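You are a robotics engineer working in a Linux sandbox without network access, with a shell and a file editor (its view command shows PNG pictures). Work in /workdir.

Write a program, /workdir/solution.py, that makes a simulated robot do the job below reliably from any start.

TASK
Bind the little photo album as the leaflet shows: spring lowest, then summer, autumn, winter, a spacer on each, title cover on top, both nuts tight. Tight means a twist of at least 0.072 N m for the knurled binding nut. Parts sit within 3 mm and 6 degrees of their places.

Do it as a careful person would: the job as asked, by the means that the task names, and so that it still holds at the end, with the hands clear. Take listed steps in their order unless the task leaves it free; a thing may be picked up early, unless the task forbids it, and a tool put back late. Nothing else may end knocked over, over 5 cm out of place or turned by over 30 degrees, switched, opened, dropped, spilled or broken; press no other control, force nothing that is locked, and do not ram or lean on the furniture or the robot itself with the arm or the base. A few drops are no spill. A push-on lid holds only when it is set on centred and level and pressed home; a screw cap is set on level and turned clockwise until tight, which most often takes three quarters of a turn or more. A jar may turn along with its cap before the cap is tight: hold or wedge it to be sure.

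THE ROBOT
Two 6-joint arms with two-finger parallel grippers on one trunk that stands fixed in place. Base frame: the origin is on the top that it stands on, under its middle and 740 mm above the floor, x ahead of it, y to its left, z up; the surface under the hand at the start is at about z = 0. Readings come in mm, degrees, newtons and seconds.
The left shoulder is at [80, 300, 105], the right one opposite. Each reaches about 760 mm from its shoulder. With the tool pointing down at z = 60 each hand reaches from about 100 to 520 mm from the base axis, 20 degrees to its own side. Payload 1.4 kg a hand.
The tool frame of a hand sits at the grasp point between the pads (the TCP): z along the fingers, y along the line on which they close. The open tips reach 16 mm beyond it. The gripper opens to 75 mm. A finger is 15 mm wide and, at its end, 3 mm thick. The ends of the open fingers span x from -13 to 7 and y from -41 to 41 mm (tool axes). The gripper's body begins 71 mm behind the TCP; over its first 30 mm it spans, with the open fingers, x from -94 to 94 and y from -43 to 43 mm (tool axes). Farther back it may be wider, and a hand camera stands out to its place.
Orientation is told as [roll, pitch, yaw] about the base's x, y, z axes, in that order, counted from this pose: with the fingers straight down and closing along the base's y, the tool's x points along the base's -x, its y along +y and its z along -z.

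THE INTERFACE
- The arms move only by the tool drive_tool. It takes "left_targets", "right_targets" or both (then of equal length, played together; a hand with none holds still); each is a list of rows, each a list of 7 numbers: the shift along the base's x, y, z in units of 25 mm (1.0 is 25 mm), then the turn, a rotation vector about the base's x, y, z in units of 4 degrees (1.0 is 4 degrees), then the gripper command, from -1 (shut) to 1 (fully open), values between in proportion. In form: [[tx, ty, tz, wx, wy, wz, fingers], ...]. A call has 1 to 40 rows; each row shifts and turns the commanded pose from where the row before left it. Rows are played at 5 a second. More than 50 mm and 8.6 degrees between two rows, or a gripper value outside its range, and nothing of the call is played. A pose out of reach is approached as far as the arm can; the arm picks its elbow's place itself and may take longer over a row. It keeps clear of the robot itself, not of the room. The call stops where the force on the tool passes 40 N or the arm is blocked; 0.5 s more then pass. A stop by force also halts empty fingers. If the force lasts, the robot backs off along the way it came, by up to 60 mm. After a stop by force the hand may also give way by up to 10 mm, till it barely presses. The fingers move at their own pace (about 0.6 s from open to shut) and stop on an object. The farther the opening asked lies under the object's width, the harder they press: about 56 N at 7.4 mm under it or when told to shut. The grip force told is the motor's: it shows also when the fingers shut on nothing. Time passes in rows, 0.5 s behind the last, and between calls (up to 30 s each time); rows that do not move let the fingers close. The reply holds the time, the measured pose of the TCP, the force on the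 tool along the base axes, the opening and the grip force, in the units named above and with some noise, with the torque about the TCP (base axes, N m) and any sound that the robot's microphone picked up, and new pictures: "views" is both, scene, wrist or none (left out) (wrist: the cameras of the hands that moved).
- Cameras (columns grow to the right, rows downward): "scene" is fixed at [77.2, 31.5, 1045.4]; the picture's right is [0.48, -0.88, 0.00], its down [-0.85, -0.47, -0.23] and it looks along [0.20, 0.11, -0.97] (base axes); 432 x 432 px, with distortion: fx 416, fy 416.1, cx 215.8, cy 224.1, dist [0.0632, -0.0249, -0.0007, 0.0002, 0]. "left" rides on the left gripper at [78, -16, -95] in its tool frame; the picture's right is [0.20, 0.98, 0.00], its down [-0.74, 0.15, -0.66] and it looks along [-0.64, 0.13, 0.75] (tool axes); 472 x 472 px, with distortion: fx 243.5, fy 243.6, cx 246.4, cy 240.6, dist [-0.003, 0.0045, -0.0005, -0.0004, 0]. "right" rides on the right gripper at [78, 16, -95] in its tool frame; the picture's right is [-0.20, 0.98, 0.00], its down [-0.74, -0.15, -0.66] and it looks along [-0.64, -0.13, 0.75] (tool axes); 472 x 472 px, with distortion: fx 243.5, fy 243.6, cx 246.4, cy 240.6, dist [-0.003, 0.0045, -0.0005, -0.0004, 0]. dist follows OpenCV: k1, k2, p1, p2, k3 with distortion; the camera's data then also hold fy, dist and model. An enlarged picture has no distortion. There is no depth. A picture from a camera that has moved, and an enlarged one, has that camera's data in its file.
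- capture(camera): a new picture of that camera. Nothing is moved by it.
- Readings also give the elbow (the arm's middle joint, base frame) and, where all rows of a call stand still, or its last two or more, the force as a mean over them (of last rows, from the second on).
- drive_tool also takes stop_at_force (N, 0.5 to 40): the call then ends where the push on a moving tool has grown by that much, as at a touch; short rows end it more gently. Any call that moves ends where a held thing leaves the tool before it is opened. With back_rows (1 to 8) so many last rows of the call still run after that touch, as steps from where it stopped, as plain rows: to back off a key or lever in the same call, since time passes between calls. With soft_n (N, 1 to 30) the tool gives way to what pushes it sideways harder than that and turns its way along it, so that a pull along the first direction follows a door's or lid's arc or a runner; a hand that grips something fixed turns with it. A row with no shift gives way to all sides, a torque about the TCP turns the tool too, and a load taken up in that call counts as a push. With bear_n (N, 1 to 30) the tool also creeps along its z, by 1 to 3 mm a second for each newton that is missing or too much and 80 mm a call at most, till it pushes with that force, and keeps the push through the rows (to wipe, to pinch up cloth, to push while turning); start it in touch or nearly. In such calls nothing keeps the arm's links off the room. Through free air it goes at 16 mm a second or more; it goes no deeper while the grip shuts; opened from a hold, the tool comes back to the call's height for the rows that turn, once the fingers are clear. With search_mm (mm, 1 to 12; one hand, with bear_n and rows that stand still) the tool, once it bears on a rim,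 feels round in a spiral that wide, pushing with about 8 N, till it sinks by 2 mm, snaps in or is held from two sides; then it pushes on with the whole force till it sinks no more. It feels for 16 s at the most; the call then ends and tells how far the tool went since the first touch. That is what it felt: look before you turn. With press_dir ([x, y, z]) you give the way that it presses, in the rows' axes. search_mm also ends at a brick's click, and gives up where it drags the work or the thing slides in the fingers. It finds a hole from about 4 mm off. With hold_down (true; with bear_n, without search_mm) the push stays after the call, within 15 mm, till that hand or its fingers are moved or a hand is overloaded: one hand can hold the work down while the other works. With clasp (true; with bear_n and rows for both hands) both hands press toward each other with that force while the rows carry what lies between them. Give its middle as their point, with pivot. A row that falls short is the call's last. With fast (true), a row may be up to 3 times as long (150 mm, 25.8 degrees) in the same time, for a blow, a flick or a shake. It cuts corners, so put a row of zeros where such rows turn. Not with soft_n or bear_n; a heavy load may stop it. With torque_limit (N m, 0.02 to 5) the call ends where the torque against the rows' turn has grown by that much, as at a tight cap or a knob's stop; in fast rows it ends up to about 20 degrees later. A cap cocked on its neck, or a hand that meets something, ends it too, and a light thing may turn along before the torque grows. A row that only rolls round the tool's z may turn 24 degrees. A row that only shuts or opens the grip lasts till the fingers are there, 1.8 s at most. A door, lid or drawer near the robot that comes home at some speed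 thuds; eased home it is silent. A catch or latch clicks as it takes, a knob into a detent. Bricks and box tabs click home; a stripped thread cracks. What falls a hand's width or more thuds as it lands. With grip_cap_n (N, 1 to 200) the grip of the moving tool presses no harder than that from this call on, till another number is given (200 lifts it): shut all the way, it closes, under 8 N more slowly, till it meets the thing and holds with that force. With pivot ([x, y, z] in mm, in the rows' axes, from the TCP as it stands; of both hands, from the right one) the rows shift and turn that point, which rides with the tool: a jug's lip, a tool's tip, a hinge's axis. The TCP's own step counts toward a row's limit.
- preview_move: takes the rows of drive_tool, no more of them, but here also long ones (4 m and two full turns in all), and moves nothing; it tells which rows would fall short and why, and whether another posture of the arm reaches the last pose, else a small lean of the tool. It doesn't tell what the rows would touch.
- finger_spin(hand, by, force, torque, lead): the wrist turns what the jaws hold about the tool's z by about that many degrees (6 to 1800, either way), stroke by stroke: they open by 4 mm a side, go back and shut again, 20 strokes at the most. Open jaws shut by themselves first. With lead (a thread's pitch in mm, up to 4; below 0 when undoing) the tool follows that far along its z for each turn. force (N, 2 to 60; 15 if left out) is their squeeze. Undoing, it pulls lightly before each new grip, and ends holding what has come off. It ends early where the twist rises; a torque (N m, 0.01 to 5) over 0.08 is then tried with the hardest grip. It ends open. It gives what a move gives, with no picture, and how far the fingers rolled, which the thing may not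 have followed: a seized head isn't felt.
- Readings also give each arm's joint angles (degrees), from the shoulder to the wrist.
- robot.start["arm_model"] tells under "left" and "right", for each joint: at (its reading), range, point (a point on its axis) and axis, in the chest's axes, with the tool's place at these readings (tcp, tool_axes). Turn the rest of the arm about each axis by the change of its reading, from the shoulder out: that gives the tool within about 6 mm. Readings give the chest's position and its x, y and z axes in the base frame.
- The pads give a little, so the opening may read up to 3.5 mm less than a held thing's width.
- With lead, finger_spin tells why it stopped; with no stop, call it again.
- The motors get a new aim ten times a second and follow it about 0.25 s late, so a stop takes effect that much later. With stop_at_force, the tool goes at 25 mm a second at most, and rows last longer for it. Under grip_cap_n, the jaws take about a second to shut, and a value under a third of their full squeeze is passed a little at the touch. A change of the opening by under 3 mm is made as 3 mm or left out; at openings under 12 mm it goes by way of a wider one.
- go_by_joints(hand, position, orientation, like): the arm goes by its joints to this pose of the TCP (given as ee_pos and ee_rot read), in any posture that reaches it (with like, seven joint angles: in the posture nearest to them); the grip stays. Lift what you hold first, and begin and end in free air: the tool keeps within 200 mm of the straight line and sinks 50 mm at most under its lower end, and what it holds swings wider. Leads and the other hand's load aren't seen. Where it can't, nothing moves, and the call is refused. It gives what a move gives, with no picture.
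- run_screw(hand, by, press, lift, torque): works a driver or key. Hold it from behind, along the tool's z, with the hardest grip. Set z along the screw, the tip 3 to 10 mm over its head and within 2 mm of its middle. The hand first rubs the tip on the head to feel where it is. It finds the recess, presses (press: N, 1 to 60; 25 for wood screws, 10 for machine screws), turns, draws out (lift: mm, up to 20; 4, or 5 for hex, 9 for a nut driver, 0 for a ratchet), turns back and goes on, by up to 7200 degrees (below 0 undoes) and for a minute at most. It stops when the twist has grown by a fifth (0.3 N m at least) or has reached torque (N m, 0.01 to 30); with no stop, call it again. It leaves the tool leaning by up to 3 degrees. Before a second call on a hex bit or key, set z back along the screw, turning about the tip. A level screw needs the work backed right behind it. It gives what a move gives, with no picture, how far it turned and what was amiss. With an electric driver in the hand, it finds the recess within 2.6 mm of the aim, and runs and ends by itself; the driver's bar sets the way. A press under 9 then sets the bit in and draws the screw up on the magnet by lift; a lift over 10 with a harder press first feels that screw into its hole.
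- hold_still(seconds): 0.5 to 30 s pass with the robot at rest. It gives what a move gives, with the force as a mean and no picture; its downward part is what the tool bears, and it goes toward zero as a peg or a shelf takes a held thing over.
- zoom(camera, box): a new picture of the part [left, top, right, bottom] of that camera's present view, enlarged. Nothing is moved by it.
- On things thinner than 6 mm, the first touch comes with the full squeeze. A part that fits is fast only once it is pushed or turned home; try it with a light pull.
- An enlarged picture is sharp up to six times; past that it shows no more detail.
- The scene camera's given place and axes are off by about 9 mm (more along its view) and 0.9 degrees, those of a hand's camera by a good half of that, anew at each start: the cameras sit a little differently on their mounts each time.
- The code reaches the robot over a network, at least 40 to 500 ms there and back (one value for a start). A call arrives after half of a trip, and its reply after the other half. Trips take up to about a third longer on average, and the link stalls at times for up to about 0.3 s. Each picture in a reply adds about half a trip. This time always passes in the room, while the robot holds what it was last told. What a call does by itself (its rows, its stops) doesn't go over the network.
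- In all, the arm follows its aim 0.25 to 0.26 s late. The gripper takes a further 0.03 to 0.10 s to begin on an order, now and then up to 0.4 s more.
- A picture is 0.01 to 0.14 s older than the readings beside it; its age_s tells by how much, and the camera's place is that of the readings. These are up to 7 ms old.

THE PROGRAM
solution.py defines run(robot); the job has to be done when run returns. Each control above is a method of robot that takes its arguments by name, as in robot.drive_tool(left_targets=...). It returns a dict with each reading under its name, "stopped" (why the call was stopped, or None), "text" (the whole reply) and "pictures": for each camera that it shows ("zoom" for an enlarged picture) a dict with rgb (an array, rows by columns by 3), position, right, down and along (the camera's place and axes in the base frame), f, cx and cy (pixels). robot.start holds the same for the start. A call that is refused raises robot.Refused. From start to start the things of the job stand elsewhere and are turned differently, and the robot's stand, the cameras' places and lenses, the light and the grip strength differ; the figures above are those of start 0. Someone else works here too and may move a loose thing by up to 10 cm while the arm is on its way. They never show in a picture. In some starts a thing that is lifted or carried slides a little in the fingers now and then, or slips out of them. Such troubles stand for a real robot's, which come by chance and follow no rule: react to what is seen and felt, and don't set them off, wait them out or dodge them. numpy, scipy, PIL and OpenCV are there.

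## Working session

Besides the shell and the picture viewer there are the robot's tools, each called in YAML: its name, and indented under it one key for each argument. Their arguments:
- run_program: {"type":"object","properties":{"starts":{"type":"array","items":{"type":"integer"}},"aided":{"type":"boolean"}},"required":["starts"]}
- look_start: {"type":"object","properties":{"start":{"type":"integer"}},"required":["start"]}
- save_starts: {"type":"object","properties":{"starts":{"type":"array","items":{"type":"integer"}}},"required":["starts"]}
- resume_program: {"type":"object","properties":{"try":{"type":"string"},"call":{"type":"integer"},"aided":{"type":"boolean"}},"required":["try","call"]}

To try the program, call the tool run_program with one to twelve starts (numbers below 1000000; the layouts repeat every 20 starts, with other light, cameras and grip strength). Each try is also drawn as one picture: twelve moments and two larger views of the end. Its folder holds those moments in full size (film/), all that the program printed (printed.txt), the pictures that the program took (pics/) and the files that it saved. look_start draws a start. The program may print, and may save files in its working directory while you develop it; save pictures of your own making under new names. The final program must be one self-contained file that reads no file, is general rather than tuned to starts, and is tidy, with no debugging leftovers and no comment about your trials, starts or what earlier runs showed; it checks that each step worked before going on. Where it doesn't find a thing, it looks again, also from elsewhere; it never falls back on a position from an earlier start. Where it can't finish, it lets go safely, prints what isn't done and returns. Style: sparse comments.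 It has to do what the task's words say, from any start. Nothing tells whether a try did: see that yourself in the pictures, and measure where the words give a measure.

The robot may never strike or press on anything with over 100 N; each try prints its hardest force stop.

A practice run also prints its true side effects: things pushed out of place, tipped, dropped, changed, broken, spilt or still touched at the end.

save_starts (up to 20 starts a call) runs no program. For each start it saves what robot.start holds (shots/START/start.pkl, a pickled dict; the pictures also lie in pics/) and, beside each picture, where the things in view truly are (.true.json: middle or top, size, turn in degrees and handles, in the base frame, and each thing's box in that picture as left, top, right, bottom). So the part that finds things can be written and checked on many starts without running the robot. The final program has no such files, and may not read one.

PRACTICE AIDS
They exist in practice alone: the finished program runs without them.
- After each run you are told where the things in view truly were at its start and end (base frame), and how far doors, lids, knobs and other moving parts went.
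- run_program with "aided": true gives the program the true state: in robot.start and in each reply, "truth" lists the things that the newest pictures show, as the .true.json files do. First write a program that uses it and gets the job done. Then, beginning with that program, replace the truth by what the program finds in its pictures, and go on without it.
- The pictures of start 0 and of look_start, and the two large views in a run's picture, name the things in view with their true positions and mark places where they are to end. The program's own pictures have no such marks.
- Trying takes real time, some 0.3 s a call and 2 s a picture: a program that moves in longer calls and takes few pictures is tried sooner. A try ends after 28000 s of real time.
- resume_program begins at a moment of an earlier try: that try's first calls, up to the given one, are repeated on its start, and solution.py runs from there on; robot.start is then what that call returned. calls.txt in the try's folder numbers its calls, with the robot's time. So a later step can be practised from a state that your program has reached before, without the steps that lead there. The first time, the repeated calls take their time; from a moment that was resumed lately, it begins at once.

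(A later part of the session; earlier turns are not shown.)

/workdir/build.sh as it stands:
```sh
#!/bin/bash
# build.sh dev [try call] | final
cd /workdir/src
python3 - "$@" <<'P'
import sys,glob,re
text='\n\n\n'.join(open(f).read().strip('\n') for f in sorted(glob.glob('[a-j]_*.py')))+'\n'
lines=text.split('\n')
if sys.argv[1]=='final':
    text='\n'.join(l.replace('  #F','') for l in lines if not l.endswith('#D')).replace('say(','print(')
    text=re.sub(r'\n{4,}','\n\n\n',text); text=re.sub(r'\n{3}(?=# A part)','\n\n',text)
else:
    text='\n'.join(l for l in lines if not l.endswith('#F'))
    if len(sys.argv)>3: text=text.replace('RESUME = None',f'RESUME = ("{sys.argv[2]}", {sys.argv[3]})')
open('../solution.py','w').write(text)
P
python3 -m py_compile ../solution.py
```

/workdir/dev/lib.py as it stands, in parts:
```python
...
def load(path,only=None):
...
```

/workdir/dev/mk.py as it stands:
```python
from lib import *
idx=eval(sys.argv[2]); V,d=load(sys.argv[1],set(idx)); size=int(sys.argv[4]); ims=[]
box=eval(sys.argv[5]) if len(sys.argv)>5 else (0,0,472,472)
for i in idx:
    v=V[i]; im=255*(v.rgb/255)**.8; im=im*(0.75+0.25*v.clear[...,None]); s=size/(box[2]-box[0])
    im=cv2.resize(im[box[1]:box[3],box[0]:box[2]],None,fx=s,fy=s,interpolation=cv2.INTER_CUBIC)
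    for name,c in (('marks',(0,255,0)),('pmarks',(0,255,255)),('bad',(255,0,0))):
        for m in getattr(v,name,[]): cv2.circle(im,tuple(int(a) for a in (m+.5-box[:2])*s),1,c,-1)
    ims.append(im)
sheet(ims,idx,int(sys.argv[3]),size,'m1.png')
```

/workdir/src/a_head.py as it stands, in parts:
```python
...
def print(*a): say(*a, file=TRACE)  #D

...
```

run_program:
  starts: [62,67,63,64,69,70,71,72,73,74,82,87]

```text
start 62: the program ran to its end; ended at 1693 s after 777 calls; force stops 0; side effects: none; picture: runs/041_start62/film.png
truly, at the start (base frame, mm): green album page middle [341.0, -417.0, 20.0], turned -92.0 degrees; spacer strip middle [417.0, -83.0, 19.0], turned -90.0 degrees; yellow album page middle [411.0, 123.0, 20.0], turned -86.0 degrees; spacer strip middle [417.0, -141.0, 19.0], turned -90.0 degrees; orange album page middle [428.0, -421.0, 20.0], turned -92.0 degrees; spacer strip middle [417.0, -199.0, 19.0], turned -90.0 degrees; blue album page middle [324.0, 117.0, 20.0], turned -86.0 degrees; spacer strip middle [417.0, -257.0, 19.0], turned -90.0 degrees; title cover middle [238.0, 111.0, 19.0], turned -86.0 degrees; knurled binding nut middle [288.0, -513.0, 6.0], turned -5.0 degrees; knurled binding nut middle [257.0, -469.0, 15.0], turned -58.0 degrees; blue craft board middle [324.0, 117.0, 9.0], turned -86.0 degrees; blue craft board middle [341.0, -417.0, 9.0], turned -92.0 degrees; blue craft board middle [342.0, -170.0, 9.0], turned -90.0 degrees; back cover middle [302.0, -170.0, 26.0], turned -90.0 degrees; leaflet middle [607.0, -170.0, 133.0], turned -90.0 degrees
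truly, at the end (base frame, mm): green album page middle [304.0, -169.0, 14.0], turned -89.0 degrees; spacer strip middle [302.0, -107.0, 15.0], turned -89.0 degrees; yellow album page middle [303.0, -169.0, 19.0], turned -89.0 degrees; spacer strip middle [302.0, -106.0, 20.0], turned -89.0 degrees; orange album page middle [303.0, -169.0, 24.0], turned -90.0 degrees; spacer strip middle [302.0, -106.0, 25.0], turned -89.0 degrees; blue album page middle [302.0, -169.0, 29.0], turned -90.0 degrees; spacer strip middle [302.0, -106.0, 30.0], turned -90.0 degrees; title cover middle [302.0, -169.0, 33.0], turned -90.0 degrees; knurled binding nut middle [321.0, -106.0, 41.0], turned 4.0 degrees; knurled binding nut middle [283.0, -106.0, 41.0], turned 91.0 degrees; blue craft board middle [324.0, 117.0, 9.0], turned -86.0 degrees; blue craft board middle [344.0, -417.0, 9.0], turned -92.0 degrees; back cover middle [303.0, -169.0, 26.0], turned -90.0 degrees; blue craft board middle [342.0, -169.0, 9.0], turned -90.0 degrees
The album is bound and both nuts are tight.

start 67: the program ran to its end; ended at 1551 s after 734 calls; force stops 0; side effects: none; picture: runs/041_start67/film.png
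truly, at the start (base frame, mm): green album page middle [323.0, -344.0, 20.0], turned -88.0 degrees; spacer strip middle [417.0, -12.0, 19.0], turned -90.0 degrees; yellow album page middle [430.0, 168.0, 20.0], turned -83.0 degrees; spacer strip middle [417.0, -70.0, 19.0], turned -90.0 degrees; orange album page middle [410.0, -341.0, 20.0], turned -88.0 degrees; spacer strip middle [417.0, -128.0, 19.0], turned -90.0 degrees; blue album page middle [344.0, 158.0, 20.0], turned -83.0 degrees; spacer strip middle [417.0, -186.0, 19.0], turned -90.0 degrees; title cover middle [258.0, 148.0, 19.0], turned -83.0 degrees; knurled binding nut middle [227.0, -302.0, 15.0], turned -54.0 degrees; knurled binding nut middle [234.0, -422.0, 15.0], turned -156.0 degrees; blue craft board middle [344.0, 158.0, 9.0], turned -83.0 degrees; blue craft board middle [323.0, -344.0, 9.0], turned -88.0 degrees; blue craft board middle [342.0, -99.0, 9.0], turned -90.0 degrees; back cover middle [302.0, -99.0, 26.0], turned -90.0 degrees; leaflet middle [607.0, -99.0, 133.0], turned -90.0 degrees
truly, at the end (base frame, mm): green album page middle [303.0, -98.0, 14.0], turned -90.0 degrees; spacer strip middle [303.0, -35.0, 15.0], turned -90.0 degrees; yellow album page middle [303.0, -98.0, 19.0], turned -90.0 degrees; spacer strip middle [302.0, -35.0, 20.0], turned -90.0 degrees; orange album page middle [303.0, -98.0, 24.0], turned -90.0 degrees; spacer strip middle [303.0, -34.0, 25.0], turned -91.0 degrees; blue album page middle [301.0, -97.0, 29.0], turned -91.0 degrees; spacer strip middle [302.0, -34.0, 30.0], turned -91.0 degrees; title cover middle [302.0, -97.0, 33.0], turned -90.0 degrees; knurled binding nut middle [284.0, -34.0, 41.0], turned 105.0 degrees;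 knurled binding nut middle [322.0, -35.0, 41.0], turned 13.0 degrees; blue craft board middle [323.0, -344.0, 9.0], turned -88.0 degrees; blue craft board middle [344.0, 158.0, 9.0], turned -83.0 degrees; back cover middle [303.0, -98.0, 26.0], turned -90.0 degrees; blue craft board middle [342.0, -98.0, 9.0], turned -90.0 degrees
The album is bound and both nuts are tight.

start 63: the program ran to its end; ended at 1292 s after 703 calls; force stops 0; side effects: none; picture: runs/041_start63/film.png
truly, at the start (base frame, mm): green album page middle [342.0, -415.0, 20.0], turned -90.0 degrees; spacer strip middle [417.0, -83.0, 19.0], turned -90.0 degrees; yellow album page middle [447.0, 130.0, 20.0], turned -80.0 degrees; spacer strip middle [417.0, -141.0, 19.0], turned -90.0 degrees; orange album page middle [429.0, -415.0, 20.0], turned -90.0 degrees; spacer strip middle [417.0, -199.0, 19.0], turned -90.0 degrees; blue album page middle [361.0, 115.0, 20.0], turned -80.0 degrees; spacer strip middle [417.0, -257.0, 19.0], turned -90.0 degrees; title cover middle [275.0, 100.0, 19.0], turned -80.0 degrees; knurled binding nut middle [279.0, -500.0, 15.0], turned 120.0 degrees; knurled binding nut middle [207.0, -506.0, 6.0], turned 92.0 degrees; blue craft board middle [361.0, 115.0, 9.0], turned -80.0 degrees; blue craft board middle [342.0, -415.0, 9.0], turned -90.0 degrees; blue craft board middle [342.0, -170.0, 9.0], turned -90.0 degrees; back cover middle [302.0, -170.0, 26.0], turned -90.0 degrees; leaflet middle [607.0, -170.0, 133.0], turned -90.0 degrees
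truly, at the end (base frame, mm): green album page middle [303.0, -169.0, 14.0], turned -90.0 degrees; spacer strip middle [302.0, -106.0, 15.0], turned -90.0 degrees; yellow album page middle [302.0, -169.0, 19.0], turned -90.0 degrees; spacer strip middle [302.0, -106.0, 20.0], turned -89.0 degrees; orange album page middle [302.0, -169.0, 24.0], turned -89.0 degrees; spacer strip middle [302.0, -106.0, 25.0], turned -89.0 degrees; blue album page middle [302.0, -169.0, 29.0], turned -90.0 degrees; spacer strip middle [301.0, -106.0, 30.0], turned -90.0 degrees; title cover middle [302.0, -169.0, 33.0], turned -90.0 degrees; knurled binding nut middle [321.0, -106.0, 41.0], turned -83.0 degrees; knurled binding nut middle [283.0, -106.0, 41.0], turned 137.0 degrees; blue craft board middle [361.0, 115.0, 9.0], turned -80.0 degrees; blue craft board middle [342.0, -415.0, 9.0], turned -90.0 degrees; back cover middle [302.0, -169.0, 26.0], turned -90.0 degrees; blue craft board middle [342.0, -169.0, 9.0], turned -90.0 degrees
The album is bound and both nuts are tight.

start 64: the program ran to its end; ended at 1458 s after 730 calls; force stops 0; side effects: none; picture: runs/041_start64/film.png
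truly, at the start (base frame, mm): green album page middle [332.0, -72.0, 20.0], turned -89.0 degrees; spacer strip middle [417.0, 271.0, 19.0], turned -90.0 degrees; yellow album page middle [393.0, 489.0, 20.0], turned -70.0 degrees; spacer strip middle [417.0, 213.0, 19.0], turned -90.0 degrees; orange album page middle [419.0, -69.0, 20.0], turned -89.0 degrees; spacer strip middle [417.0, 155.0, 19.0], turned -90.0 degrees; blue album page middle [311.0, 459.0, 20.0], turned -70.0 degrees; spacer strip middle [417.0, 97.0, 19.0], turned -90.0 degrees; title cover middle [229.0, 429.0, 19.0], turned -70.0 degrees; knurled binding nut middle [216.0, -51.0, 15.0], turned 16.0 degrees; knurled binding nut middle [253.0, -153.0, 15.0], turned 104.0 degrees; blue craft board middle [332.0, -72.0, 9.0], turned -89.0 degrees; blue craft board middle [311.0, 459.0, 9.0], turned -70.0 degrees; blue craft board middle [342.0, 184.0, 9.0], turned -90.0 degrees; back cover middle [302.0, 184.0, 26.0], turned -90.0 degrees
truly, at the end (base frame, mm): green album page middle [303.0, 185.0, 14.0], turned -89.0 degrees; yellow album page middle [302.0, 185.0, 19.0], turned -90.0 degrees; orange album page middle [302.0, 185.0, 24.0], turned -90.0 degrees; blue album page middle [301.0, 184.0, 29.0], turned -90.0 degrees; title cover middle [302.0, 185.0, 33.0], turned -90.0 degrees; knurled binding nut middle [321.0, 248.0, 41.0], turned 100.0 degrees; knurled binding nut middle [283.0, 247.0, 41.0], turned 121.0 degrees; blue craft board middle [311.0, 459.0, 9.0], turned -70.0 degrees; blue craft board middle [332.0, -72.0, 9.0], turned -89.0 degrees; back cover middle [302.0, 185.0, 26.0], turned -90.0 degrees; blue craft board middle [342.0, 185.0, 9.0], turned -90.0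 degrees
The album is bound and both nuts are tight.

start 69: the program ran to its end; ended at 1337 s after 751 calls; force stops 0; side effects: none; picture: runs/041_start69/film.png
truly, at the start (base frame, mm): green album page middle [342.0, -415.0, 20.0], turned -90.0 degrees; spacer strip middle [417.0, -83.0, 19.0], turned -90.0 degrees; yellow album page middle [400.0, 82.0, 20.0], turned -84.0 degrees; spacer strip middle [417.0, -141.0, 19.0], turned -90.0 degrees; orange album page middle [429.0, -415.0, 20.0], turned -90.0 degrees; spacer strip middle [417.0, -199.0, 19.0], turned -90.0 degrees; blue album page middle [314.0, 74.0, 20.0], turned -84.0 degrees; spacer strip middle [417.0, -257.0, 19.0], turned -90.0 degrees; title cover middle [227.0, 65.0, 19.0], turned -84.0 degrees; knurled binding nut middle [263.0, -486.0, 15.0], turned -29.0 degrees; blue craft board middle [342.0, -415.0, 9.0], turned -90.0 degrees; blue craft board middle [342.0, -170.0, 9.0], turned -90.0 degrees; back cover middle [302.0, -170.0, 26.0], turned -90.0 degrees; blue craft board middle [314.0, 74.0, 9.0], turned -84.0 degrees; leaflet middle [607.0, -170.0, 133.0], turned -90.0 degrees
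truly, at the end (base frame, mm): green album page middle [303.0, -169.0, 14.0], turned -90.0 degrees; spacer strip middle [303.0, -107.0, 15.0], turned -90.0 degrees; yellow album page middle [303.0, -170.0, 19.0], turned -90.0 degrees; spacer strip middle [302.0, -107.0, 20.0], turned -90.0 degrees; orange album page middle [302.0, -170.0, 24.0], turned -90.0 degrees; spacer strip middle [302.0, -107.0, 25.0], turned -90.0 degrees; blue album page middle [302.0, -169.0, 29.0], turned -90.0 degrees; spacer strip middle [302.0, -106.0, 30.0], turned -90.0 degrees; title cover middle [302.0, -169.0, 33.0], turned -90.0 degrees; knurled binding nut middle [283.0, -107.0, 41.0], turned 132.0 degrees; knurled binding nut middle [321.0, -107.0, 41.0], turned -79.0 degrees; blue craft board middle [342.0, -415.0, 9.0], turned -90.0 degrees; blue craft board middle [314.0, 74.0, 9.0], turned -84.0 degrees; back cover middle [303.0, -170.0, 26.0], turned -90.0 degrees; blue craft board middle [342.0, -169.0, 9.0], turned -90.0 degrees
The album is bound and both nuts are tight.

start 70: the program ran to its end; ended at 1477 s after 679 calls; force stops 0; side effects: none; picture: runs/041_start70/film.png
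truly, at the start (base frame, mm): green album page middle [325.0, -411.0, 20.0], turned -94.0 degrees; spacer strip middle [417.0, -83.0, 19.0], turned -90.0 degrees; yellow album page middle [411.0, 106.0, 20.0], turned -92.0 degrees; spacer strip middle [417.0, -141.0, 19.0], turned -90.0 degrees; orange album page middle [412.0, -417.0, 20.0], turned -94.0 degrees; spacer strip middle [417.0, -199.0, 19.0], turned -90.0 degrees; blue album page middle [324.0, 108.0, 20.0], turned -92.0 degrees; spacer strip middle [417.0, -257.0, 19.0], turned -90.0 degrees; title cover middle [237.0, 110.0, 19.0], turned -92.0 degrees; knurled binding nut middle [238.0, -439.0, 15.0], turned -94.0 degrees; blue craft board middle [324.0, 108.0, 9.0], turned -92.0 degrees; blue craft board middle [325.0, -411.0, 9.0], turned -94.0 degrees; blue craft board middle [342.0, -170.0, 9.0], turned -90.0 degrees; back cover middle [302.0, -170.0, 26.0], turned -90.0 degrees; leaflet middle [607.0, -170.0, 133.0], turned -90.0 degrees
truly, at the end (base frame, mm): green album page middle [302.0, -169.0, 14.0], turned -90.0 degrees; spacer strip middle [302.0, -106.0, 15.0], turned -90.0 degrees; yellow album page middle [301.0, -169.0, 19.0], turned -90.0 degrees; spacer strip middle [301.0, -106.0, 20.0], turned -90.0 degrees; orange album page middle [301.0, -169.0, 24.0], turned -90.0 degrees; spacer strip middle [301.0, -106.0, 25.0], turned -90.0 degrees; blue album page middle [301.0, -169.0, 29.0], turned -90.0 degrees; spacer strip middle [301.0, -106.0, 30.0], turned -89.0 degrees; title cover middle [301.0, -168.0, 33.0], turned -90.0 degrees; knurled binding nut middle [282.0, -106.0, 41.0], turned -136.0 degrees; knurled binding nut middle [320.0, -106.0, 41.0], turned 56.0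 degrees; blue craft board middle [324.0, 108.0, 9.0], turned -92.0 degrees; blue craft board middle [325.0, -411.0, 9.0], turned -94.0 degrees; back cover middle [302.0, -169.0, 26.0], turned -90.0 degrees; blue craft board middle [342.0, -169.0, 9.0], turned -90.0 degrees
The album is bound and both nuts are tight.

start 71: the program ran to its end; ended at 1401 s after 703 calls; force stops 0; side effects: none; picture: runs/041_start71/film.png
truly, at the start (base frame, mm): green album page middle [321.0, -96.0, 20.0], turned -81.0 degrees; spacer strip middle [417.0, 271.0, 19.0], turned -90.0 degrees; yellow album page middle [425.0, 450.0, 20.0], turned -97.0 degrees; spacer strip middle [417.0, 213.0, 19.0], turned -90.0 degrees; orange album page middle [407.0, -83.0, 20.0], turned -81.0 degrees; spacer strip middle [417.0, 155.0, 19.0], turned -90.0 degrees; blue album page middle [338.0, 461.0, 20.0], turned -97.0 degrees; spacer strip middle [417.0, 97.0, 19.0], turned -90.0 degrees; title cover middle [252.0, 472.0, 19.0], turned -97.0 degrees; knurled binding nut middle [211.0, -67.0, 15.0], turned 151.0 degrees; knurled binding nut middle [211.0, -146.0, 15.0], turned 133.0 degrees; blue craft board middle [321.0, -96.0, 9.0], turned -81.0 degrees; blue craft board middle [338.0, 461.0, 9.0], turned -97.0 degrees; blue craft board middle [342.0, 184.0, 9.0], turned -90.0 degrees; back cover middle [302.0, 184.0, 26.0], turned -90.0 degrees
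truly, at the end (base frame, mm): green album page middle [302.0, 184.0, 14.0], turned -90.0 degrees; spacer strip middle [301.0, 247.0, 15.0], turned -89.0 degrees; yellow album page middle [302.0, 184.0, 19.0], turned -90.0 degrees; spacer strip middle [301.0, 247.0, 20.0], turned -90.0 degrees; spacer strip middle [301.0, 247.0, 25.0], turned -90.0 degrees; blue album page middle [302.0, 184.0, 29.0], turned -90.0 degrees; spacer strip middle [301.0, 248.0, 30.0], turned -90.0 degrees; title cover middle [302.0, 185.0, 33.0], turned -90.0 degrees; knurled binding nut middle [321.0, 247.0, 41.0], turned -96.0 degrees; knurled binding nut middle [283.0, 247.0, 41.0], turned -37.0 degrees; blue craft board middle [338.0, 461.0, 9.0], turned -97.0 degrees; blue craft board middle [321.0, -96.0, 9.0], turned -81.0 degrees; back cover middle [302.0, 184.0, 26.0], turned -90.0 degrees; blue craft board middle [342.0, 184.0, 9.0], turned -90.0 degrees
The album is bound and both nuts are tight.

start 72: the program ran to its end; ended at 1545 s after 745 calls; force stops 0; side effects: none; picture: runs/041_start72/film.png
truly, at the start (base frame, mm): green album page middle [337.0, -66.0, 20.0], turned -92.0 degrees; spacer strip middle [417.0, 271.0, 19.0], turned -90.0 degrees; yellow album page middle [384.0, 456.0, 20.0], turned -86.0 degrees; spacer strip middle [417.0, 213.0, 19.0], turned -90.0 degrees; orange album page middle [424.0, -68.0, 20.0], turned -92.0 degrees; spacer strip middle [417.0, 155.0, 19.0], turned -90.0 degrees; blue album page middle [297.0, 449.0, 20.0], turned -86.0 degrees; spacer strip middle [417.0, 97.0, 19.0], turned -90.0 degrees; title cover middle [210.0, 443.0, 19.0], turned -86.0 degrees; knurled binding nut middle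 [233.0, 5.0, 15.0], turned -35.0 degrees; knurled binding nut middle [216.0, -123.0, 15.0], turned 73.0 degrees; blue craft board middle [337.0, -66.0, 9.0], turned -92.0 degrees; blue craft board middle [297.0, 449.0, 9.0], turned -86.0 degrees; blue craft board middle [342.0, 184.0, 9.0], turned -90.0 degrees; back cover middle [302.0, 184.0, 26.0], turned -90.0 degrees
truly, at the end (base frame, mm): blue album page middle [303.0, 184.0, 29.0], turned -89.0 degrees; title cover middle [303.0, 185.0, 33.0], turned -89.0 degrees; knurled binding nut middle [321.0, 248.0, 41.0], turned 93.0 degrees; knurled binding nut middle [283.0, 247.0, 41.0], turned 85.0 degrees; blue craft board middle [297.0, 449.0, 9.0], turned -86.0 degrees; blue craft board middle [337.0, -66.0, 9.0], turned -92.0 degrees; back cover middle [302.0, 184.0, 26.0], turned -90.0 degrees; blue craft board middle [342.0, 184.0, 9.0], turned -90.0 degrees
The album is bound and both nuts are tight.

start 73: the program ran to its end; ended at 1530 s after 745 calls; force stops 0; side effects: none; picture: runs/041_start73/film.png
truly, at the start (base frame, mm): green album page middle [328.0, -349.0, 20.0], turned -88.0 degrees; spacer strip middle [417.0, -12.0, 19.0], turned -90.0 degrees; yellow album page middle [439.0, 196.0, 20.0], turned -83.0 degrees; spacer strip middle [417.0, -70.0, 19.0], turned -90.0 degrees; orange album page middle [415.0, -346.0, 20.0], turned -88.0 degrees; spacer strip middle [417.0, -128.0, 19.0], turned -90.0 degrees; blue album page middle [352.0, 186.0, 20.0], turned -83.0 degrees; spacer strip middle [417.0, -186.0, 19.0], turned -90.0 degrees; title cover middle [266.0, 175.0, 19.0], turned -83.0 degrees; knurled binding nut middle [220.0, -289.0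, 15.0], turned 162.0 degrees; knurled binding nut middle [212.0, -410.0, 15.0], turned 159.0 degrees; blue craft board middle [352.0, 186.0, 9.0], turned -83.0 degrees; blue craft board middle [328.0, -349.0, 9.0], turned -88.0 degrees; blue craft board middle [342.0, -99.0, 9.0], turned -90.0 degrees; back cover middle [302.0, -99.0, 26.0], turned -90.0 degrees; leaflet middle [607.0, -99.0, 133.0], turned -90.0 degrees
truly, at the end (base frame, mm): green album page middle [302.0, -98.0, 14.0], turned -90.0 degrees; yellow album page middle [301.0, -98.0, 19.0], turned -90.0 degrees; spacer strip middle [302.0, -35.0, 20.0], turned -90.0 degrees; orange album page middle [301.0, -98.0, 24.0], turned -91.0 degrees; spacer strip middle [301.0, -35.0, 25.0], turned -91.0 degrees; blue album page middle [301.0, -98.0, 29.0], turned -91.0 degrees; spacer strip middle [302.0, -35.0, 30.0], turned -90.0 degrees; title cover middle [302.0, -97.0, 33.0], turned -90.0 degrees; knurled binding nut middle [283.0, -35.0, 41.0], turned -75.0 degrees; knurled binding nut middle [321.0, -35.0, 41.0], turned -31.0 degrees; blue craft board middle [352.0, 186.0, 9.0], turned -83.0 degrees; blue craft board middle [328.0, -349.0, 9.0], turned -88.0 degrees; back cover middle [302.0, -98.0, 26.0], turned -90.0 degrees
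The album is bound and both nuts are tight.

start 74: the program ran to its end; ended at 1626 s after 853 calls; force stops 0; side effects: none; picture: runs/041_start74/film.png
truly, at the start (base frame, mm): green album page middle [342.0, -415.0, 20.0], turned -90.0 degrees; spacer strip middle [417.0, -83.0, 19.0], turned -90.0 degrees; yellow album page middle [381.0, 133.0, 20.0], turned -72.0 degrees; spacer strip middle [417.0, -141.0, 19.0], turned -90.0 degrees; orange album page middle [429.0, -415.0, 20.0], turned -90.0 degrees; spacer strip middle [417.0, -199.0, 19.0], turned -90.0 degrees; blue album page middle [299.0, 106.0, 20.0], turned -72.0 degrees; spacer strip middle [417.0, -257.0, 19.0], turned -90.0 degrees; title cover middle [216.0, 78.0, 19.0], turned -72.0 degrees; knurled binding nut middle [466.0, -508.0, 6.0], turned -36.0 degrees; knurled binding nut middle [309.0, -512.0, 7.0], turned -2.0 degrees; blue craft board middle [299.0, 106.0, 9.0], turned -72.0 degrees; blue craft board middle [342.0, -415.0, 9.0], turned -90.0 degrees; blue craft board middle [342.0, -170.0, 9.0], turned -90.0 degrees; back cover middle [302.0, -170.0, 26.0], turned -90.0 degrees; leaflet middle [607.0, -170.0, 133.0], turned -90.0 degrees
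truly, at the end (base frame, mm): green album page middle [303.0, -169.0, 14.0], turned -90.0 degrees; spacer strip middle [303.0, -106.0, 30.0], turned -89.0 degrees; yellow album page middle [303.0, -169.0, 19.0], turned -90.0 degrees; spacer strip middle [303.0, -106.0, 15.0], turned -90.0 degrees; orange album page middle [304.0, -169.0, 24.0], turned -89.0 degrees; spacer strip middle [302.0, -106.0, 20.0], turned -89.0 degrees; blue album page middle [304.0, -169.0, 29.0], turned -89.0 degrees; spacer strip middle [302.0, -106.0, 25.0], turned -89.0 degrees; title cover middle [302.0, -169.0, 33.0], turned -90.0 degrees; knurled binding nut middle [284.0, -106.0, 41.0], turned 111.0 degrees; knurled binding nut middle [322.0, -106.0, 41.0], turned -141.0 degrees; blue craft board middle [299.0, 106.0, 9.0], turned -72.0 degrees; blue craft board middle [342.0, -415.0, 9.0], turned -90.0 degrees; back cover middle [303.0, -169.0, 26.0], turned -90.0 degrees; blue craft board middle [342.0, -169.0, 9.0], turned -90.0 degrees
The album is bound and both nuts are tight.

start 82: the program ran to its end; ended at 1501 s after 782 calls; force stops 0; side effects: none; picture: runs/041_start82/film.png
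truly, at the start (base frame, mm): green album page middle [341.0, -417.0, 20.0], turned -92.0 degrees; spacer strip middle [417.0, -83.0, 19.0], turned -90.0 degrees; yellow album page middle [411.0, 123.0, 20.0], turned -86.0 degrees; spacer strip middle [417.0, -141.0, 19.0], turned -90.0 degrees; orange album page middle [428.0, -421.0, 20.0], turned -92.0 degrees; spacer strip middle [417.0, -199.0, 19.0], turned -90.0 degrees; blue album page middle [324.0, 117.0, 20.0], turned -86.0 degrees; spacer strip middle [417.0, -257.0, 19.0], turned -90.0 degrees; title cover middle [238.0, 111.0, 19.0], turned -86.0 degrees; knurled binding nut middle [288.0, -513.0, 6.0], turned -5.0 degrees; knurled binding nut middle [257.0, -469.0, 15.0], turned -58.0 degrees; blue craft board middle [324.0, 117.0, 9.0], turned -86.0 degrees; blue craft board middle [341.0, -417.0, 9.0], turned -92.0 degrees; blue craft board middle [342.0, -170.0, 9.0], turned -90.0 degrees; back cover middle [302.0, -170.0, 26.0], turned -90.0 degrees; leaflet middle [607.0, -170.0, 133.0], turned -90.0 degrees
truly, at the end (base frame, mm): green album page middle [302.0, -169.0, 14.0], turned -89.0 degrees; spacer strip middle [302.0, -106.0, 30.0], turned -90.0 degrees; yellow album page middle [301.0, -169.0, 19.0], turned -90.0 degrees; spacer strip middle [302.0, -106.0, 15.0], turned -89.0 degrees; orange album page middle [302.0, -169.0, 24.0], turned -90.0 degrees; spacer strip middle [302.0, -106.0, 20.0], turned -90.0 degrees; blue album page middle [301.0, -169.0, 29.0], turned -91.0 degrees; spacer strip middle [302.0, -106.0, 25.0], turned -90.0 degrees; title cover middle [302.0, -169.0, 33.0], turned -89.0 degrees; knurled binding nut middle [283.0, -106.0, 41.0], turned -80.0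 degrees; knurled binding nut middle [321.0, -106.0, 41.0], turned 90.0 degrees; blue craft board middle [324.0, 117.0, 9.0], turned -86.0 degrees; blue craft board middle [341.0, -417.0, 9.0], turned -92.0 degrees; back cover middle [302.0, -169.0, 26.0], turned -90.0 degrees; blue craft board middle [342.0, -169.0, 9.0], turned -90.0 degrees
The album is bound and both nuts are tight.

start 87: the program ran to its end; ended at 1355 s after 736 calls; force stops 0; side effects: none; picture: runs/041_start87/film.png
truly, at the start (base frame, mm): green album page middle [323.0, -344.0, 20.0], turned -88.0 degrees; spacer strip middle [417.0, -12.0, 19.0], turned -90.0 degrees; yellow album page middle [430.0, 168.0, 20.0], turned -83.0 degrees; spacer strip middle [417.0, -70.0, 19.0], turned -90.0 degrees; orange album page middle [410.0, -341.0, 20.0], turned -88.0 degrees; spacer strip middle [417.0, -128.0, 19.0], turned -90.0 degrees; blue album page middle [344.0, 158.0, 20.0], turned -83.0 degrees; spacer strip middle [417.0, -186.0, 19.0], turned -90.0 degrees; title cover middle [258.0, 148.0, 19.0], turned -83.0 degrees; knurled binding nut middle [227.0, -302.0, 15.0], turned -54.0 degrees; knurled binding nut middle [234.0, -422.0, 15.0], turned -156.0 degrees; blue craft board middle [344.0, 158.0, 9.0], turned -83.0 degrees; blue craft board middle [323.0, -344.0, 9.0], turned -88.0 degrees; blue craft board middle [342.0, -99.0, 9.0], turned -90.0 degrees; back cover middle [302.0, -99.0, 26.0], turned -90.0 degrees; leaflet middle [607.0, -99.0, 133.0], turned -90.0 degrees
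truly, at the end (base frame, mm): green album page middle [304.0, -97.0, 14.0], turned -90.0 degrees; spacer strip middle [303.0, -34.0, 15.0], turned -90.0 degrees; yellow album page middle [303.0, -97.0, 19.0], turned -90.0 degrees; spacer strip middle [303.0, -34.0, 20.0], turned -90.0 degrees; orange album page middle [303.0, -97.0, 24.0], turned -90.0 degrees; spacer strip middle [303.0, -34.0, 25.0], turned -90.0 degrees; blue album page middle [303.0, -97.0, 29.0], turned -90.0 degrees; spacer strip middle [303.0, -34.0, 30.0], turned -90.0 degrees; title cover middle [302.0, -97.0, 33.0], turned -90.0 degrees; knurled binding nut middle [284.0, -34.0, 41.0], turned 101.0 degrees; knurled binding nut middle [322.0, -35.0, 41.0], turned 6.0 degrees; blue craft board middle [323.0, -344.0, 9.0], turned -88.0 degrees; blue craft board middle [344.0, 158.0, 9.0], turned -83.0 degrees; back cover middle [303.0, -97.0, 26.0], turned -90.0 degrees; blue craft board middle [342.0, -98.0, 9.0], turned -90.0 degrees
The album is bound and both nuts are tight.
```

```bash
cd /workdir && cat dev/tally.py | head -40; cd dev && python3 tally.py 041; cd ..; grep -H "LOST\|THROUGH\|BLOCKED\|blocked\|UNREACH\|held thing\|refind" runs/041*/trace.txt | cut -c1-170
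```

```text
import sys,glob,re
for d in sorted(sum((glob.glob(f'/workdir/runs/{p}_start*') for p in sys.argv[1:]),[])):
    try: t=open(d+'/trace.txt').read()
    except: continue
    parts=re.split(r'STATE (\d+) (\d+)\n',t)[1:]
    out=[]
    for n,k,body in zip(parts[0::3],parts[1::3],parts[2::3]):
        k=int(k); L='L'*body.count('LOST')
        if 1<=k<=9:
            m=re.search(r'plan \w+ (\w+) \((-?\d+), (-?\d+), (\d+)',body)
            out.append(f"{m.group(1)[0]}{m.group(3)}:{body.count('   offset')}{L}" if m else '?')
        elif k in (10,11): out.append(f"|p{body.count('plan nut')} a{body.count('   aim')} s{body.count('   seat')} T{body.count('TURN')}{'X'*body.count('THROUGH')}{L}")
        elif k==12: out.append('|h'+','.join(f'{float(x):.1f}' for x in re.findall(r'height (\S+)',body)))
    print(d.split('/')[-1],' '.join(out), 'stops',t.count('stopped')-t.count('torque'))
041_start62 r0:3 r15:3 l15:3 r8:3 r0:3 r8:3 l15:3 r0:3 l15:3L |p3 a4 s2 T13 |p1 a5 s2 T13 |h-0.1 stops 6
041_start63 r0:3 r22:3 l15:3 r15:3 r0:3 r22:3 l15:3 r0:3 l15:3 |p1 a5 s2 T12 |p2 a4 s2 T13 |h-0.2 stops 4
041_start64 l8:3 l0:3 l0:3 l0:3 l22:3 l0:3 l0:3 l8:3 l0:3 |p1 a4 s2 T12 |p2 a4 s2 T13 |h0.4 stops 4
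041_start67 r0:3 r15:4 l8:3 r8:3 r0:3 r8:3 l8:3L r0:3 l8:4 |p1 a4 s2 T13 |p1 a4 s2 T13 |h-0.0 stops 4
041_start69 r0:3 r15:3 l15:3 r8:5 r0:3 r8:3 l15:3 r0:3 l15:3 |p3 a5 s2 T12L |p1 a5 s2 T13 |h0.0 stops 4
041_start70 r0:3 r8:3 l15:3 r0:3 r0:3 r0:3 l15:3 r0:3 l15:3 |p1 a4 s2 T12 |p1 a4 s2 T13 |h0.3 stops 4
041_start71 l8:3 l0:3 l8:3 l0:3 l15:3 l0:3 l0:3 l8:4 l0:3 |p1 a4 s2 T12 |p3 a4 s2 T12L |h0.2 stops 4
041_start72 l8:3 l0:3 l0:3 l0:5 l22:3 l0:3 l0:3 l8:3 l0:3 |p2 a5 s2 T12LL |p1 a4 s2 T12 |h0.4 stops 4
041_start73 r8:3 l22:3 l8:3 r22:3 r8:3 r15:3 l8:3 r8:3 l8:3 |p1 a5 s2 T13 |p2 a4 s2 T13L |h0.6 stops 4
041_start74 r0:3 r8:3 l15:3 r8:5 r0:3 r0:3 l15:3 r15:3 l15:3 |p3 a5 s2 T13L |p2 a7 s2 T13 |h-0.1 stops 4
041_start82 r0:3 r8:3 l15:3 r8:3 r0:3 r0:3 l15:3 r8:3 l15:3 |p1 a7 s2 T13 |p3 a4 s2 T12 |h0.6 stops 4
041_start87 r0:3 r15:3 l8:3 r8:3 r0:3 r8:5 l8:3L r0:3 l8:3 |p1 a5 s2 T13 |p1 a4 s2 T13 |h-0.2 stops 4
runs/041_start62/trace.txt:stopped stopped in row 4 (left hand): the held thing left the tool; the commanded pose is now the measured one 37.8
runs/041_start62/trace.txt:LOST title [223.31 170.2   76.45]
runs/041_start67/trace.txt:LOST winter [333.71  77.03  20.67]
runs/041_start69/trace.txt:LOST nut [ 267.88 -523.1    12.  ]
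runs/041_start71/trace.txt:LOST nut [ 216.16 -170.69   17.21]
runs/041_start72/trace.txt:LOST nut [229.79  -9.52  14.54]
runs/041_start72/trace.txt:LOST nut [212.4   -5.79  12.  ]
runs/041_start73/trace.txt:LOST nut [ 226.8  -288.63   13.5 ]
runs/041_start74/trace.txt:LOST nut [ 354.49 -534.01   12.  ]
runs/041_start87/trace.txt:LOST winter [333.9   74.72  22.7 ]
```

```bash
cd /workdir && for s in 69 71 72 73 74; do echo "== $s"; grep -B14 -A4 "LOST nut" runs/041_start$s/trace.txt | cut -c1-170 | grep -v "jig \|step"; done; echo == 62; grep -B6 -A10 "LOST title" runs/041_start62/trace.txt | cut -c1-150
```

```text
== 69
   in hand 140 ([0.95, 0.9], 0.11) [-0.01  0.06  0.08  0.04  0.21  0.02]
   offset [-0.38 -0.45 38.92  0.46  0.4  -0.04] [ 0.9 -2.   0.8]
   seated 143 ([0.99, 1.0], 0.08) [-0.18 -0.28  0.23 -0.25 -0.15 -0.14]
   height 0.22605590610360338
STATE 404 10
   nuts 144 [array([ -71., -405.,   12.]), array([ -38., -385.,   12.])]
LOST nut [ 267.88 -523.1    12.  ]
   nuts 147 [array([  24., -313.,   12.]), array([ -72., -404.,   12.])]
inspect 148 [(49, 52), (19, 20), (12, 18)] [ -71.21 -405.35    8.24] 0.9 [np.float64(0.17), (0.91, 89), (0.9, 89), (0.9, 89)]
   top -1.0 0.0 1.0 [-0.02 -1.    0.01]
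plan nut right 67 67 -91 0 [-1.    0.   -0.01  3.    0.   -2.46] False 1
== 71
TURN 11 2 -14 [ 1.3 -0.4  0.1] [ 0.02 -0.04 -0.04]
   nut 178 [(41, 52), (20, 20), (16, 16)] [-0.6  -0.21 -0.16] 0.7 0.89
   thread [-0.61 -0.17 40.76] [ 0.52 -1.12 -3.7 ] [ 0.62  0.92  0.35  0.04 -0.06  0.08]
STATE 528 11
inspect 179 [(38, 52), (20, 20), (16, 16)] [ -91.73 -393.77   14.  ] 0.84 [np.float64(0.53), (0.86, 'S'), (0.86, 'S'), (0.84, 'S')]
   top 1.2 0.0 0.0 [0.01 0.01 1.  ]
plan nut left 4 12 -177 0 [ 0.01 -0.01 -1.    0.    0.   -2.5 ] True 0
   nut 180 [(33, 52), (20, 20), (16, 16)] [-0.03 -1.03  3.21] 0.8
      settle [ 1.25  3.41 43.14] [0.27 0.24 0.32]
      settle [ 1.84  2.07 43.98] [-0.01  0.12  0.03]
      settle [ 1.84  2.07 43.98] [-0.01  0.12  0.03]
      settle [ 1.33  2.38 42.31] [ 0.19  0.15 -0.08]
      settle [ 1.33  2.38 42.31] [ 0.19  0.15 -0.08]
LOST nut [ 216.16 -170.69   17.21]
   nuts 181 [array([ -91., -396.,   12.])]
inspect 182 [(39, 52), (20, 20), (13, 16)] [ -91.73 -393.68   13.29] 0.84 [np.float64(0.53), (0.84, 'S'), (0.84, 'S'), (0.83, 'S')]
   top 4.0 0.0 0.0 [0.02 0.01 1.  ]
plan nut right 30 35 40 0 [-0.02 -0.01 -1.    0.    0.   -2.5 ] False 0
== 72
   in hand 139 ([0.96, 1.0], 0.11) [ 0.    0.04 -0.05  0.08  0.09 -0.04]
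   offset [-0.35  0.19 39.83  0.78 -0.17 -0.47] [ 0.3  0.1 -0.1]
   seated 142 ([0.98, 0.99], 0.13) [-0.46  0.17  0.45  0.3  -0.27 -0.78]
   height 0.4528440153932962
STATE 412 10
   nuts 143 [array([ -87., -371.,   12.]), array([ -71., -239.,   12.])]
inspect 144 [(30, 52), (20, 20), (16, 16)] [ -70.55 -243.17   14.54] 0.76 [np.float64(0.64), (0.75, 'S'), (0.75, 'S'), (0.46, 39)]
   top 1.0 0.3333333333333333 0.3333333333333333 [-0.01  0.    1.  ]
plan nut left 0 4 -61 0 [ 0.  -0.  -1.   0.   0.  -2.5] True 0
   detour [ 51.  41.  31.  22.  14.   6.   0.  -4.  -7.  -9.  -8.  -5.  -1.   4.   9.  16.  23.  30.  38.  46.  54.  62.  70.  79.  88.  97. 106. 115. 122. 120. 118. 117.
   nut 145 None [0. 0. 0.] 0.0
LOST nut [229.79  -9.52  14.54]
   nuts 146 [array([ -88., -239.,   12.]), array([ -47., -305.,   12.])]
LOST nut [212.4   -5.79  12.  ]
   nuts 149 [array([ -46., -307.,   12.]), array([ -84., -378.,   12.])]
   detour [ 98.  88.  79.  71.  63.  55.  47.  40.  33.  27.  21.  14.   8.   2.  -3.  -9. -15. -20. -25. -30. -35. -38. -40. -39. -36. -31. -25. -17.  -9.   0.  10.  20.
inspect 150 [(34, 52), (20, 20), (16, 16)] [ -52.93 -300.02   13.5 ] 0.81 [np.float64(1.0), (0.82, 'S'), (0.77, 'S'), (0.46, 51)]
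   top 1.2 0.3333333333333333 0.3333333333333333 [-0.02  0.02  1.  ]
== 73
TURN 12 2 -14 [0.3 1.9 0.4] [-0.07  0.1  -0.03]
   nut 185 [(49, 54), (18, 20), (17, 18)] [ 0.14 -0.41 -0.23] 0.6 0.9
   thread [ 0.15 -0.41 40.4 ] [-0.93 -1.55 -4.43] [ 0.24  0.6   0.15  0.16 -0.01  0.04]
STATE 573 11
   nuts 186 []
   nuts 187 []
   nuts 188 []
   detour [ 37.  26.  16.   6.  -3. -12. -21. -28. -36. -42. -49. -54. -60. -60. -55. -51. -47. -43. -40. -36. -33. -29. -25. -21. -16. -11.  -5.   1.   8.  15.]
   nuts 189 [array([ -77., -253.,   12.])]
inspect 190 [(29, 52), (20, 20), (16, 16)] [ -81.03 -255.53   13.5 ] 0.76 [np.float64(0.86), (0.72, 'S'), (0.72, 'S'), (0.49, 1)]
   top 1.2 0.6666666666666666 0.6666666666666666 [-0.02  0.02  1.  ]
plan nut right 1 1 -11 0 [ 0.02  0.02 -1.    0.    0.   -2.5 ] True 0
   nut 191 None [0. 0. 0.] 0.0
LOST nut [ 226.8  -288.63   13.5 ]
   nuts 192 [array([ -13., -265.,   12.])]
inspect 193 [(30, 52), (20, 20), (16, 16)] [ -15.85 -268.41   14.62] 0.77 [np.float64(1.0), (0.77, 'S'), (0.77, 'S'), (0.35, 177)]
   top 1.2 0.6666666666666666 0.5555555555555556 [0.01 0.02 1.  ]
plan nut right 0 0 0 0 [-0.01  0.02 -1.    0.    0.   -2.5 ] True 0
== 74
   in hand 147 ([0.95, 1.0], 0.09) [-0.01 -0.07 -0.06 -0.01 -0.02  0.01]
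   offset [-0.49 -0.75 39.77  0.34 -0.12 -0.22] [ 0.6 -1.6  0.5]
   seated 150 ([0.96, 1.0], 0.1) [-0.53 -0.29  0.21 -0.23 -0.11 -0.23]
   height 0.21162084993405017
STATE 440 10
   nuts 151 [array([   6., -407.,   12.]), array([ 160., -402.,   12.])]
LOST nut [ 354.49 -534.01   12.  ]
   nuts 154 [array([ -38., -441.,   12.]), array([ 158., -402.,   12.])]
inspect 155 [(50, 52), (20, 20), (15, 18)] [ -39.51 -442.34    8.29] 0.96 [np.float64(0.0), (0.96, 126), (0.96, 126), (0.45, 41)]
   top 0.0 0.0 0.0 [ 0.58 -0.81  0.01]
plan nut right 60 60 -54 0 [-1.   -0.   -0.01  0.    0.   -2.5 ] False 1
== 62
      settle [ 0.25 -0.07  0.08] [-0.02 -0.02 -0.03]
   refit 129 ([1.0, 1.0, 0.72], 0.15) [-0.14 -0.02 -0.   -0.09 -0.05  0.05]
   grip error [ 0.38 -0.07  0.08  0.07  0.03 -0.08]
   width 55.6 15.7
   in hand 130 ([0.97, 0.95, 0.67], 0.12) [0.36 0.35 0.23 0.01 0.18 0.18]
stopped stopped in row 4 (left hand): the held thing left the tool; the commanded pose is now the measured one 37.8
LOST title [223.31 170.2   76.45]
   jig 131 ([222, 197], [114, 101], 0.97, 0.05) [-0.47 -0.13 -0.11 -0.05 -0.06 -0.03]
   seated 132 None [0. 0. 0. 0. 0. 0.]
   seated 132 None [-0.  0.  5.  0.  0.  0.]
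   jig 133 ([168, 284], [57, 108], 0.97, 0.07) [-0.73  0.1  -0.42  0.09 -0.07 -0.09]
   seated 134 None [0. 0. 0. 0. 0. 0.]
   seated 134 None [0. 0. 5. 0. 0. 0.]
   found title 135 [-70.76 283.25  18.19   0.25   0.84   4.71] 3.38 ([1.0, 1.0, 0.93], 0.09)
plan title left (-90, 15, 0, np.float64(12.90974443866746))
   refit 136 ([0.94, 1.0, 0.85], 0.17) [-0.72  0.45  2.63  0.36 -0.7   0.13]
   refit 137 ([0.89, 1.0, 0.62], 0.21) [-0.28 -1.2  -0.53 -0.18 -0.04 -0.24]
```

```bash
cd /workdir && ls runs/030_start27/*.pkl; tail -12 runs/030_start27/trace.txt | cut -c1-160; python3 - <<'E'
import pickle
d=pickle.load(open('/workdir/runs/030_start27/state_703.pkl','rb'))
print(list(d), d['step'], list(d['arms'][0]), d.get('nutted'))
E
./build.sh dev 030_start27 703
```

```text
runs/030_start27/log.pkl
runs/030_start27/state_0.pkl
runs/030_start27/state_122.pkl
runs/030_start27/state_161.pkl
runs/030_start27/state_196.pkl
runs/030_start27/state_253.pkl
runs/030_start27/state_290.pkl
runs/030_start27/state_325.pkl
runs/030_start27/state_365.pkl
runs/030_start27/state_403.pkl
runs/030_start27/state_49.pkl
runs/030_start27/state_544.pkl
runs/030_start27/state_703.pkl
runs/030_start27/state_85.pkl
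      step -1.25 [ 285.61 -113.81   40.37] [-0.5 -0.3  0.2]
      step -1.25 [ 285.83 -113.79   39.66] [-0.1  0.1  1.9]
      step -1.25 [ 285.5  -114.31   38.37] [-1.1 -0.1  0.6]
      step -1.25 [ 285.62 -113.71   37.47] [-0.3 -0.1  0.2]
      step -1.25 [ 286.43 -113.28   36.36] [0.5 0.3 0.8]
      step -1.25 [ 286.67 -113.19   36.06] [0.9 0.3 2.8]
      step -1.25 [ 286.69 -113.27   36.05] [0.3 1.5 3.1]
   jig 254 ([257, 233], [89, 49], 0.98, 0.09) [-0.99  0.08  1.05 -0.11  0.06  0.03]
   seated 255 ([0.86, 0.69], 0.09) [-0.71 -0.03  0.41 -0.88  0.09 -1.93]
   height 1.5606451486261719
   detour [114. 116. 116. 117. 118. 118. 119. 120. 121. 120. 109.  98.  88.  78.  69.  60.  51.  43.  36.  28.  22.  16.  10.   6.   1.  -2.  -5.  -6.  -7.  -7.
  38.  46.]
['arms', 'jig', 'busy', 'surveyed', 'known', 'nutted', 'not_nuts', 'last_nut', 'step'] 12 ['side', 'q0', 'limits', 'pivots', 'axes', 'tcp0', 'used', 'base', 'lens', 'size', 'mount', 'tips', 'errors', 'sightings', 'grip', 'load', 'source', 'stop', 'q'] 2
```

resume_program:
  try: "030_start27"
  call: 703

```text
start 27: the program ran to its end; ended at 1856 s after 50 calls; force stops 0; side effects: none; picture: runs/042_start27/film.png
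truly, at the start (base frame, mm): green album page middle [323.0, -344.0, 20.0], turned -88.0 degrees; spacer strip middle [417.0, -12.0, 19.0], turned -90.0 degrees; yellow album page middle [430.0, 168.0, 20.0], turned -83.0 degrees; spacer strip middle [417.0, -70.0, 19.0], turned -90.0 degrees; orange album page middle [410.0, -341.0, 20.0], turned -88.0 degrees; spacer strip middle [417.0, -128.0, 19.0], turned -90.0 degrees; blue album page middle [344.0, 158.0, 20.0], turned -83.0 degrees; spacer strip middle [417.0, -186.0, 19.0], turned -90.0 degrees; title cover middle [258.0, 148.0, 19.0], turned -83.0 degrees; knurled binding nut middle [227.0, -302.0, 15.0], turned -54.0 degrees; blue craft board middle [344.0, 158.0, 9.0], turned -83.0 degrees; blue craft board middle [323.0, -344.0, 9.0], turned -88.0 degrees; blue craft board middle [342.0, -99.0, 9.0], turned -90.0 degrees; back cover middle [302.0, -99.0, 26.0], turned -90.0 degrees; leaflet middle [607.0, -99.0, 133.0], turned -90.0 degrees
truly, at the end (base frame, mm): green album page middle [300.0, -99.0, 16.0], turned -92.0 degrees; yellow album page middle [300.0, -99.0, 21.0], turned -92.0 degrees; blue album page middle [300.0, -98.0, 31.0], turned -92.0 degrees; title cover middle [300.0, -98.0, 35.0], turned -92.0 degrees; knurled binding nut middle [284.0, -35.0, 41.0], turned 102.0 degrees; knurled binding nut middle [322.0, -36.0, 41.0], turned 19.0 degrees; blue craft board middle [323.0, -344.0, 9.0], turned -88.0 degrees; blue craft board middle [344.0, 158.0, 9.0], turned -83.0 degrees; blue craft board middle [342.0, -98.0, 9.0], turned -90.0 degrees
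The album is bound and both nuts are tight.
```

```bash
cd /workdir && grep -v "settle" runs/042_start27/trace.txt | cut -c1-150 | head -80; cd dev; python3 mk.py ../runs/042_start27/log.pkl "[0,1,2]" 3 520
```

```text
STATE 703 12
   jig 0 ([257, 241], [103, 48], 0.96, 0.09) [ 0.45 -0.45  0.82 -0.12  0.01 -0.27]
   seated 0 ([1, 1], 0.1) [-0.49 -0.01 -0.34 -1.23  0.12 -1.95]
   height 1.809658405413586
      step -1.25 [ 285.33 -138.34   40.54] [ 0.  -0.3  0. ]
      step -1.25 [ 285.62 -139.13   39.35] [ 0.2  0.1 -0.4]
      step -1.25 [ 284.6  -139.57   37.96] [ 0.  -0.6  0.2]
      step -1.25 [ 285.22 -138.65   36.75] [-0.3 -0.7  1.1]
      step -1.25 [ 285.32 -138.35   36.55] [-0.3 -0.7  1.4]
      step -1.25 [ 285.41 -138.45   36.45] [0.4 0.8 1.8]
      step -1.25 [ 285.41 -138.45   36.35] [0.3 0.6 3.9]
      step -1.25 [ 285.65 -139.05   36.25] [-2.3 -2.3  3. ]
      step -2 [ 285.72 -139.01   36.05] [ 0.9 -0.6  5.5]
   jig 1 ([258, 235], [98, 47], 0.96, 0.1) [-0.55  1.02  1.24 -0.09 -0.04  0.11]
   seated 1 ([0.99, 1.0], 0.13) [-0.5   0.3  -0.69 -1.19  0.22 -1.93]
   height 1.4025120852843074
      step -1.25 [ 286.26 -138.26   39.94] [-0.2 -0.9  0.9]
      step -1.25 [ 285.1  -139.09   38.36] [-2.6 -0.2 -0.4]
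      step -1.25 [ 285.16 -138.59   37.95] [-0.3  0.   0.1]
      step -1.25 [ 285.05 -138.1    36.75] [-0.1 -0.2  0.5]
      step -1.25 [ 285.54 -138.19   36.35] [ 0.4 -1.2  1.8]
      step -1.25 [ 285.95 -138.65   36.35] [-0.4  0.3  3.3]
      step -1.25 [ 285.8  -138.53   36.33] [1.  0.1 4.7]
      step -1.25 [ 285.69 -138.32   36.3 ] [0.5 0.7 5.2]
   jig 2 ([250, 234], [100, 48], 0.95, 0.09) [-0.41  0.78  0.97 -0.2  -0.04  0.08]
   seated 2 ([0.96, 1.0], 0.13) [-0.48  0.36 -0.29 -1.03  0.17 -1.94]
   height 1.5119804545021864
   detour [115. 117. 118. 119. 119. 120. 121. 122. 123. 111. 100.  90.  80.  70.  61.  53.  45.  37.  30.  23.  17.  12.   7.   3.  -1.  -3.  -5.  -6.
  46.]
USAGE 2 s 114 MB
```

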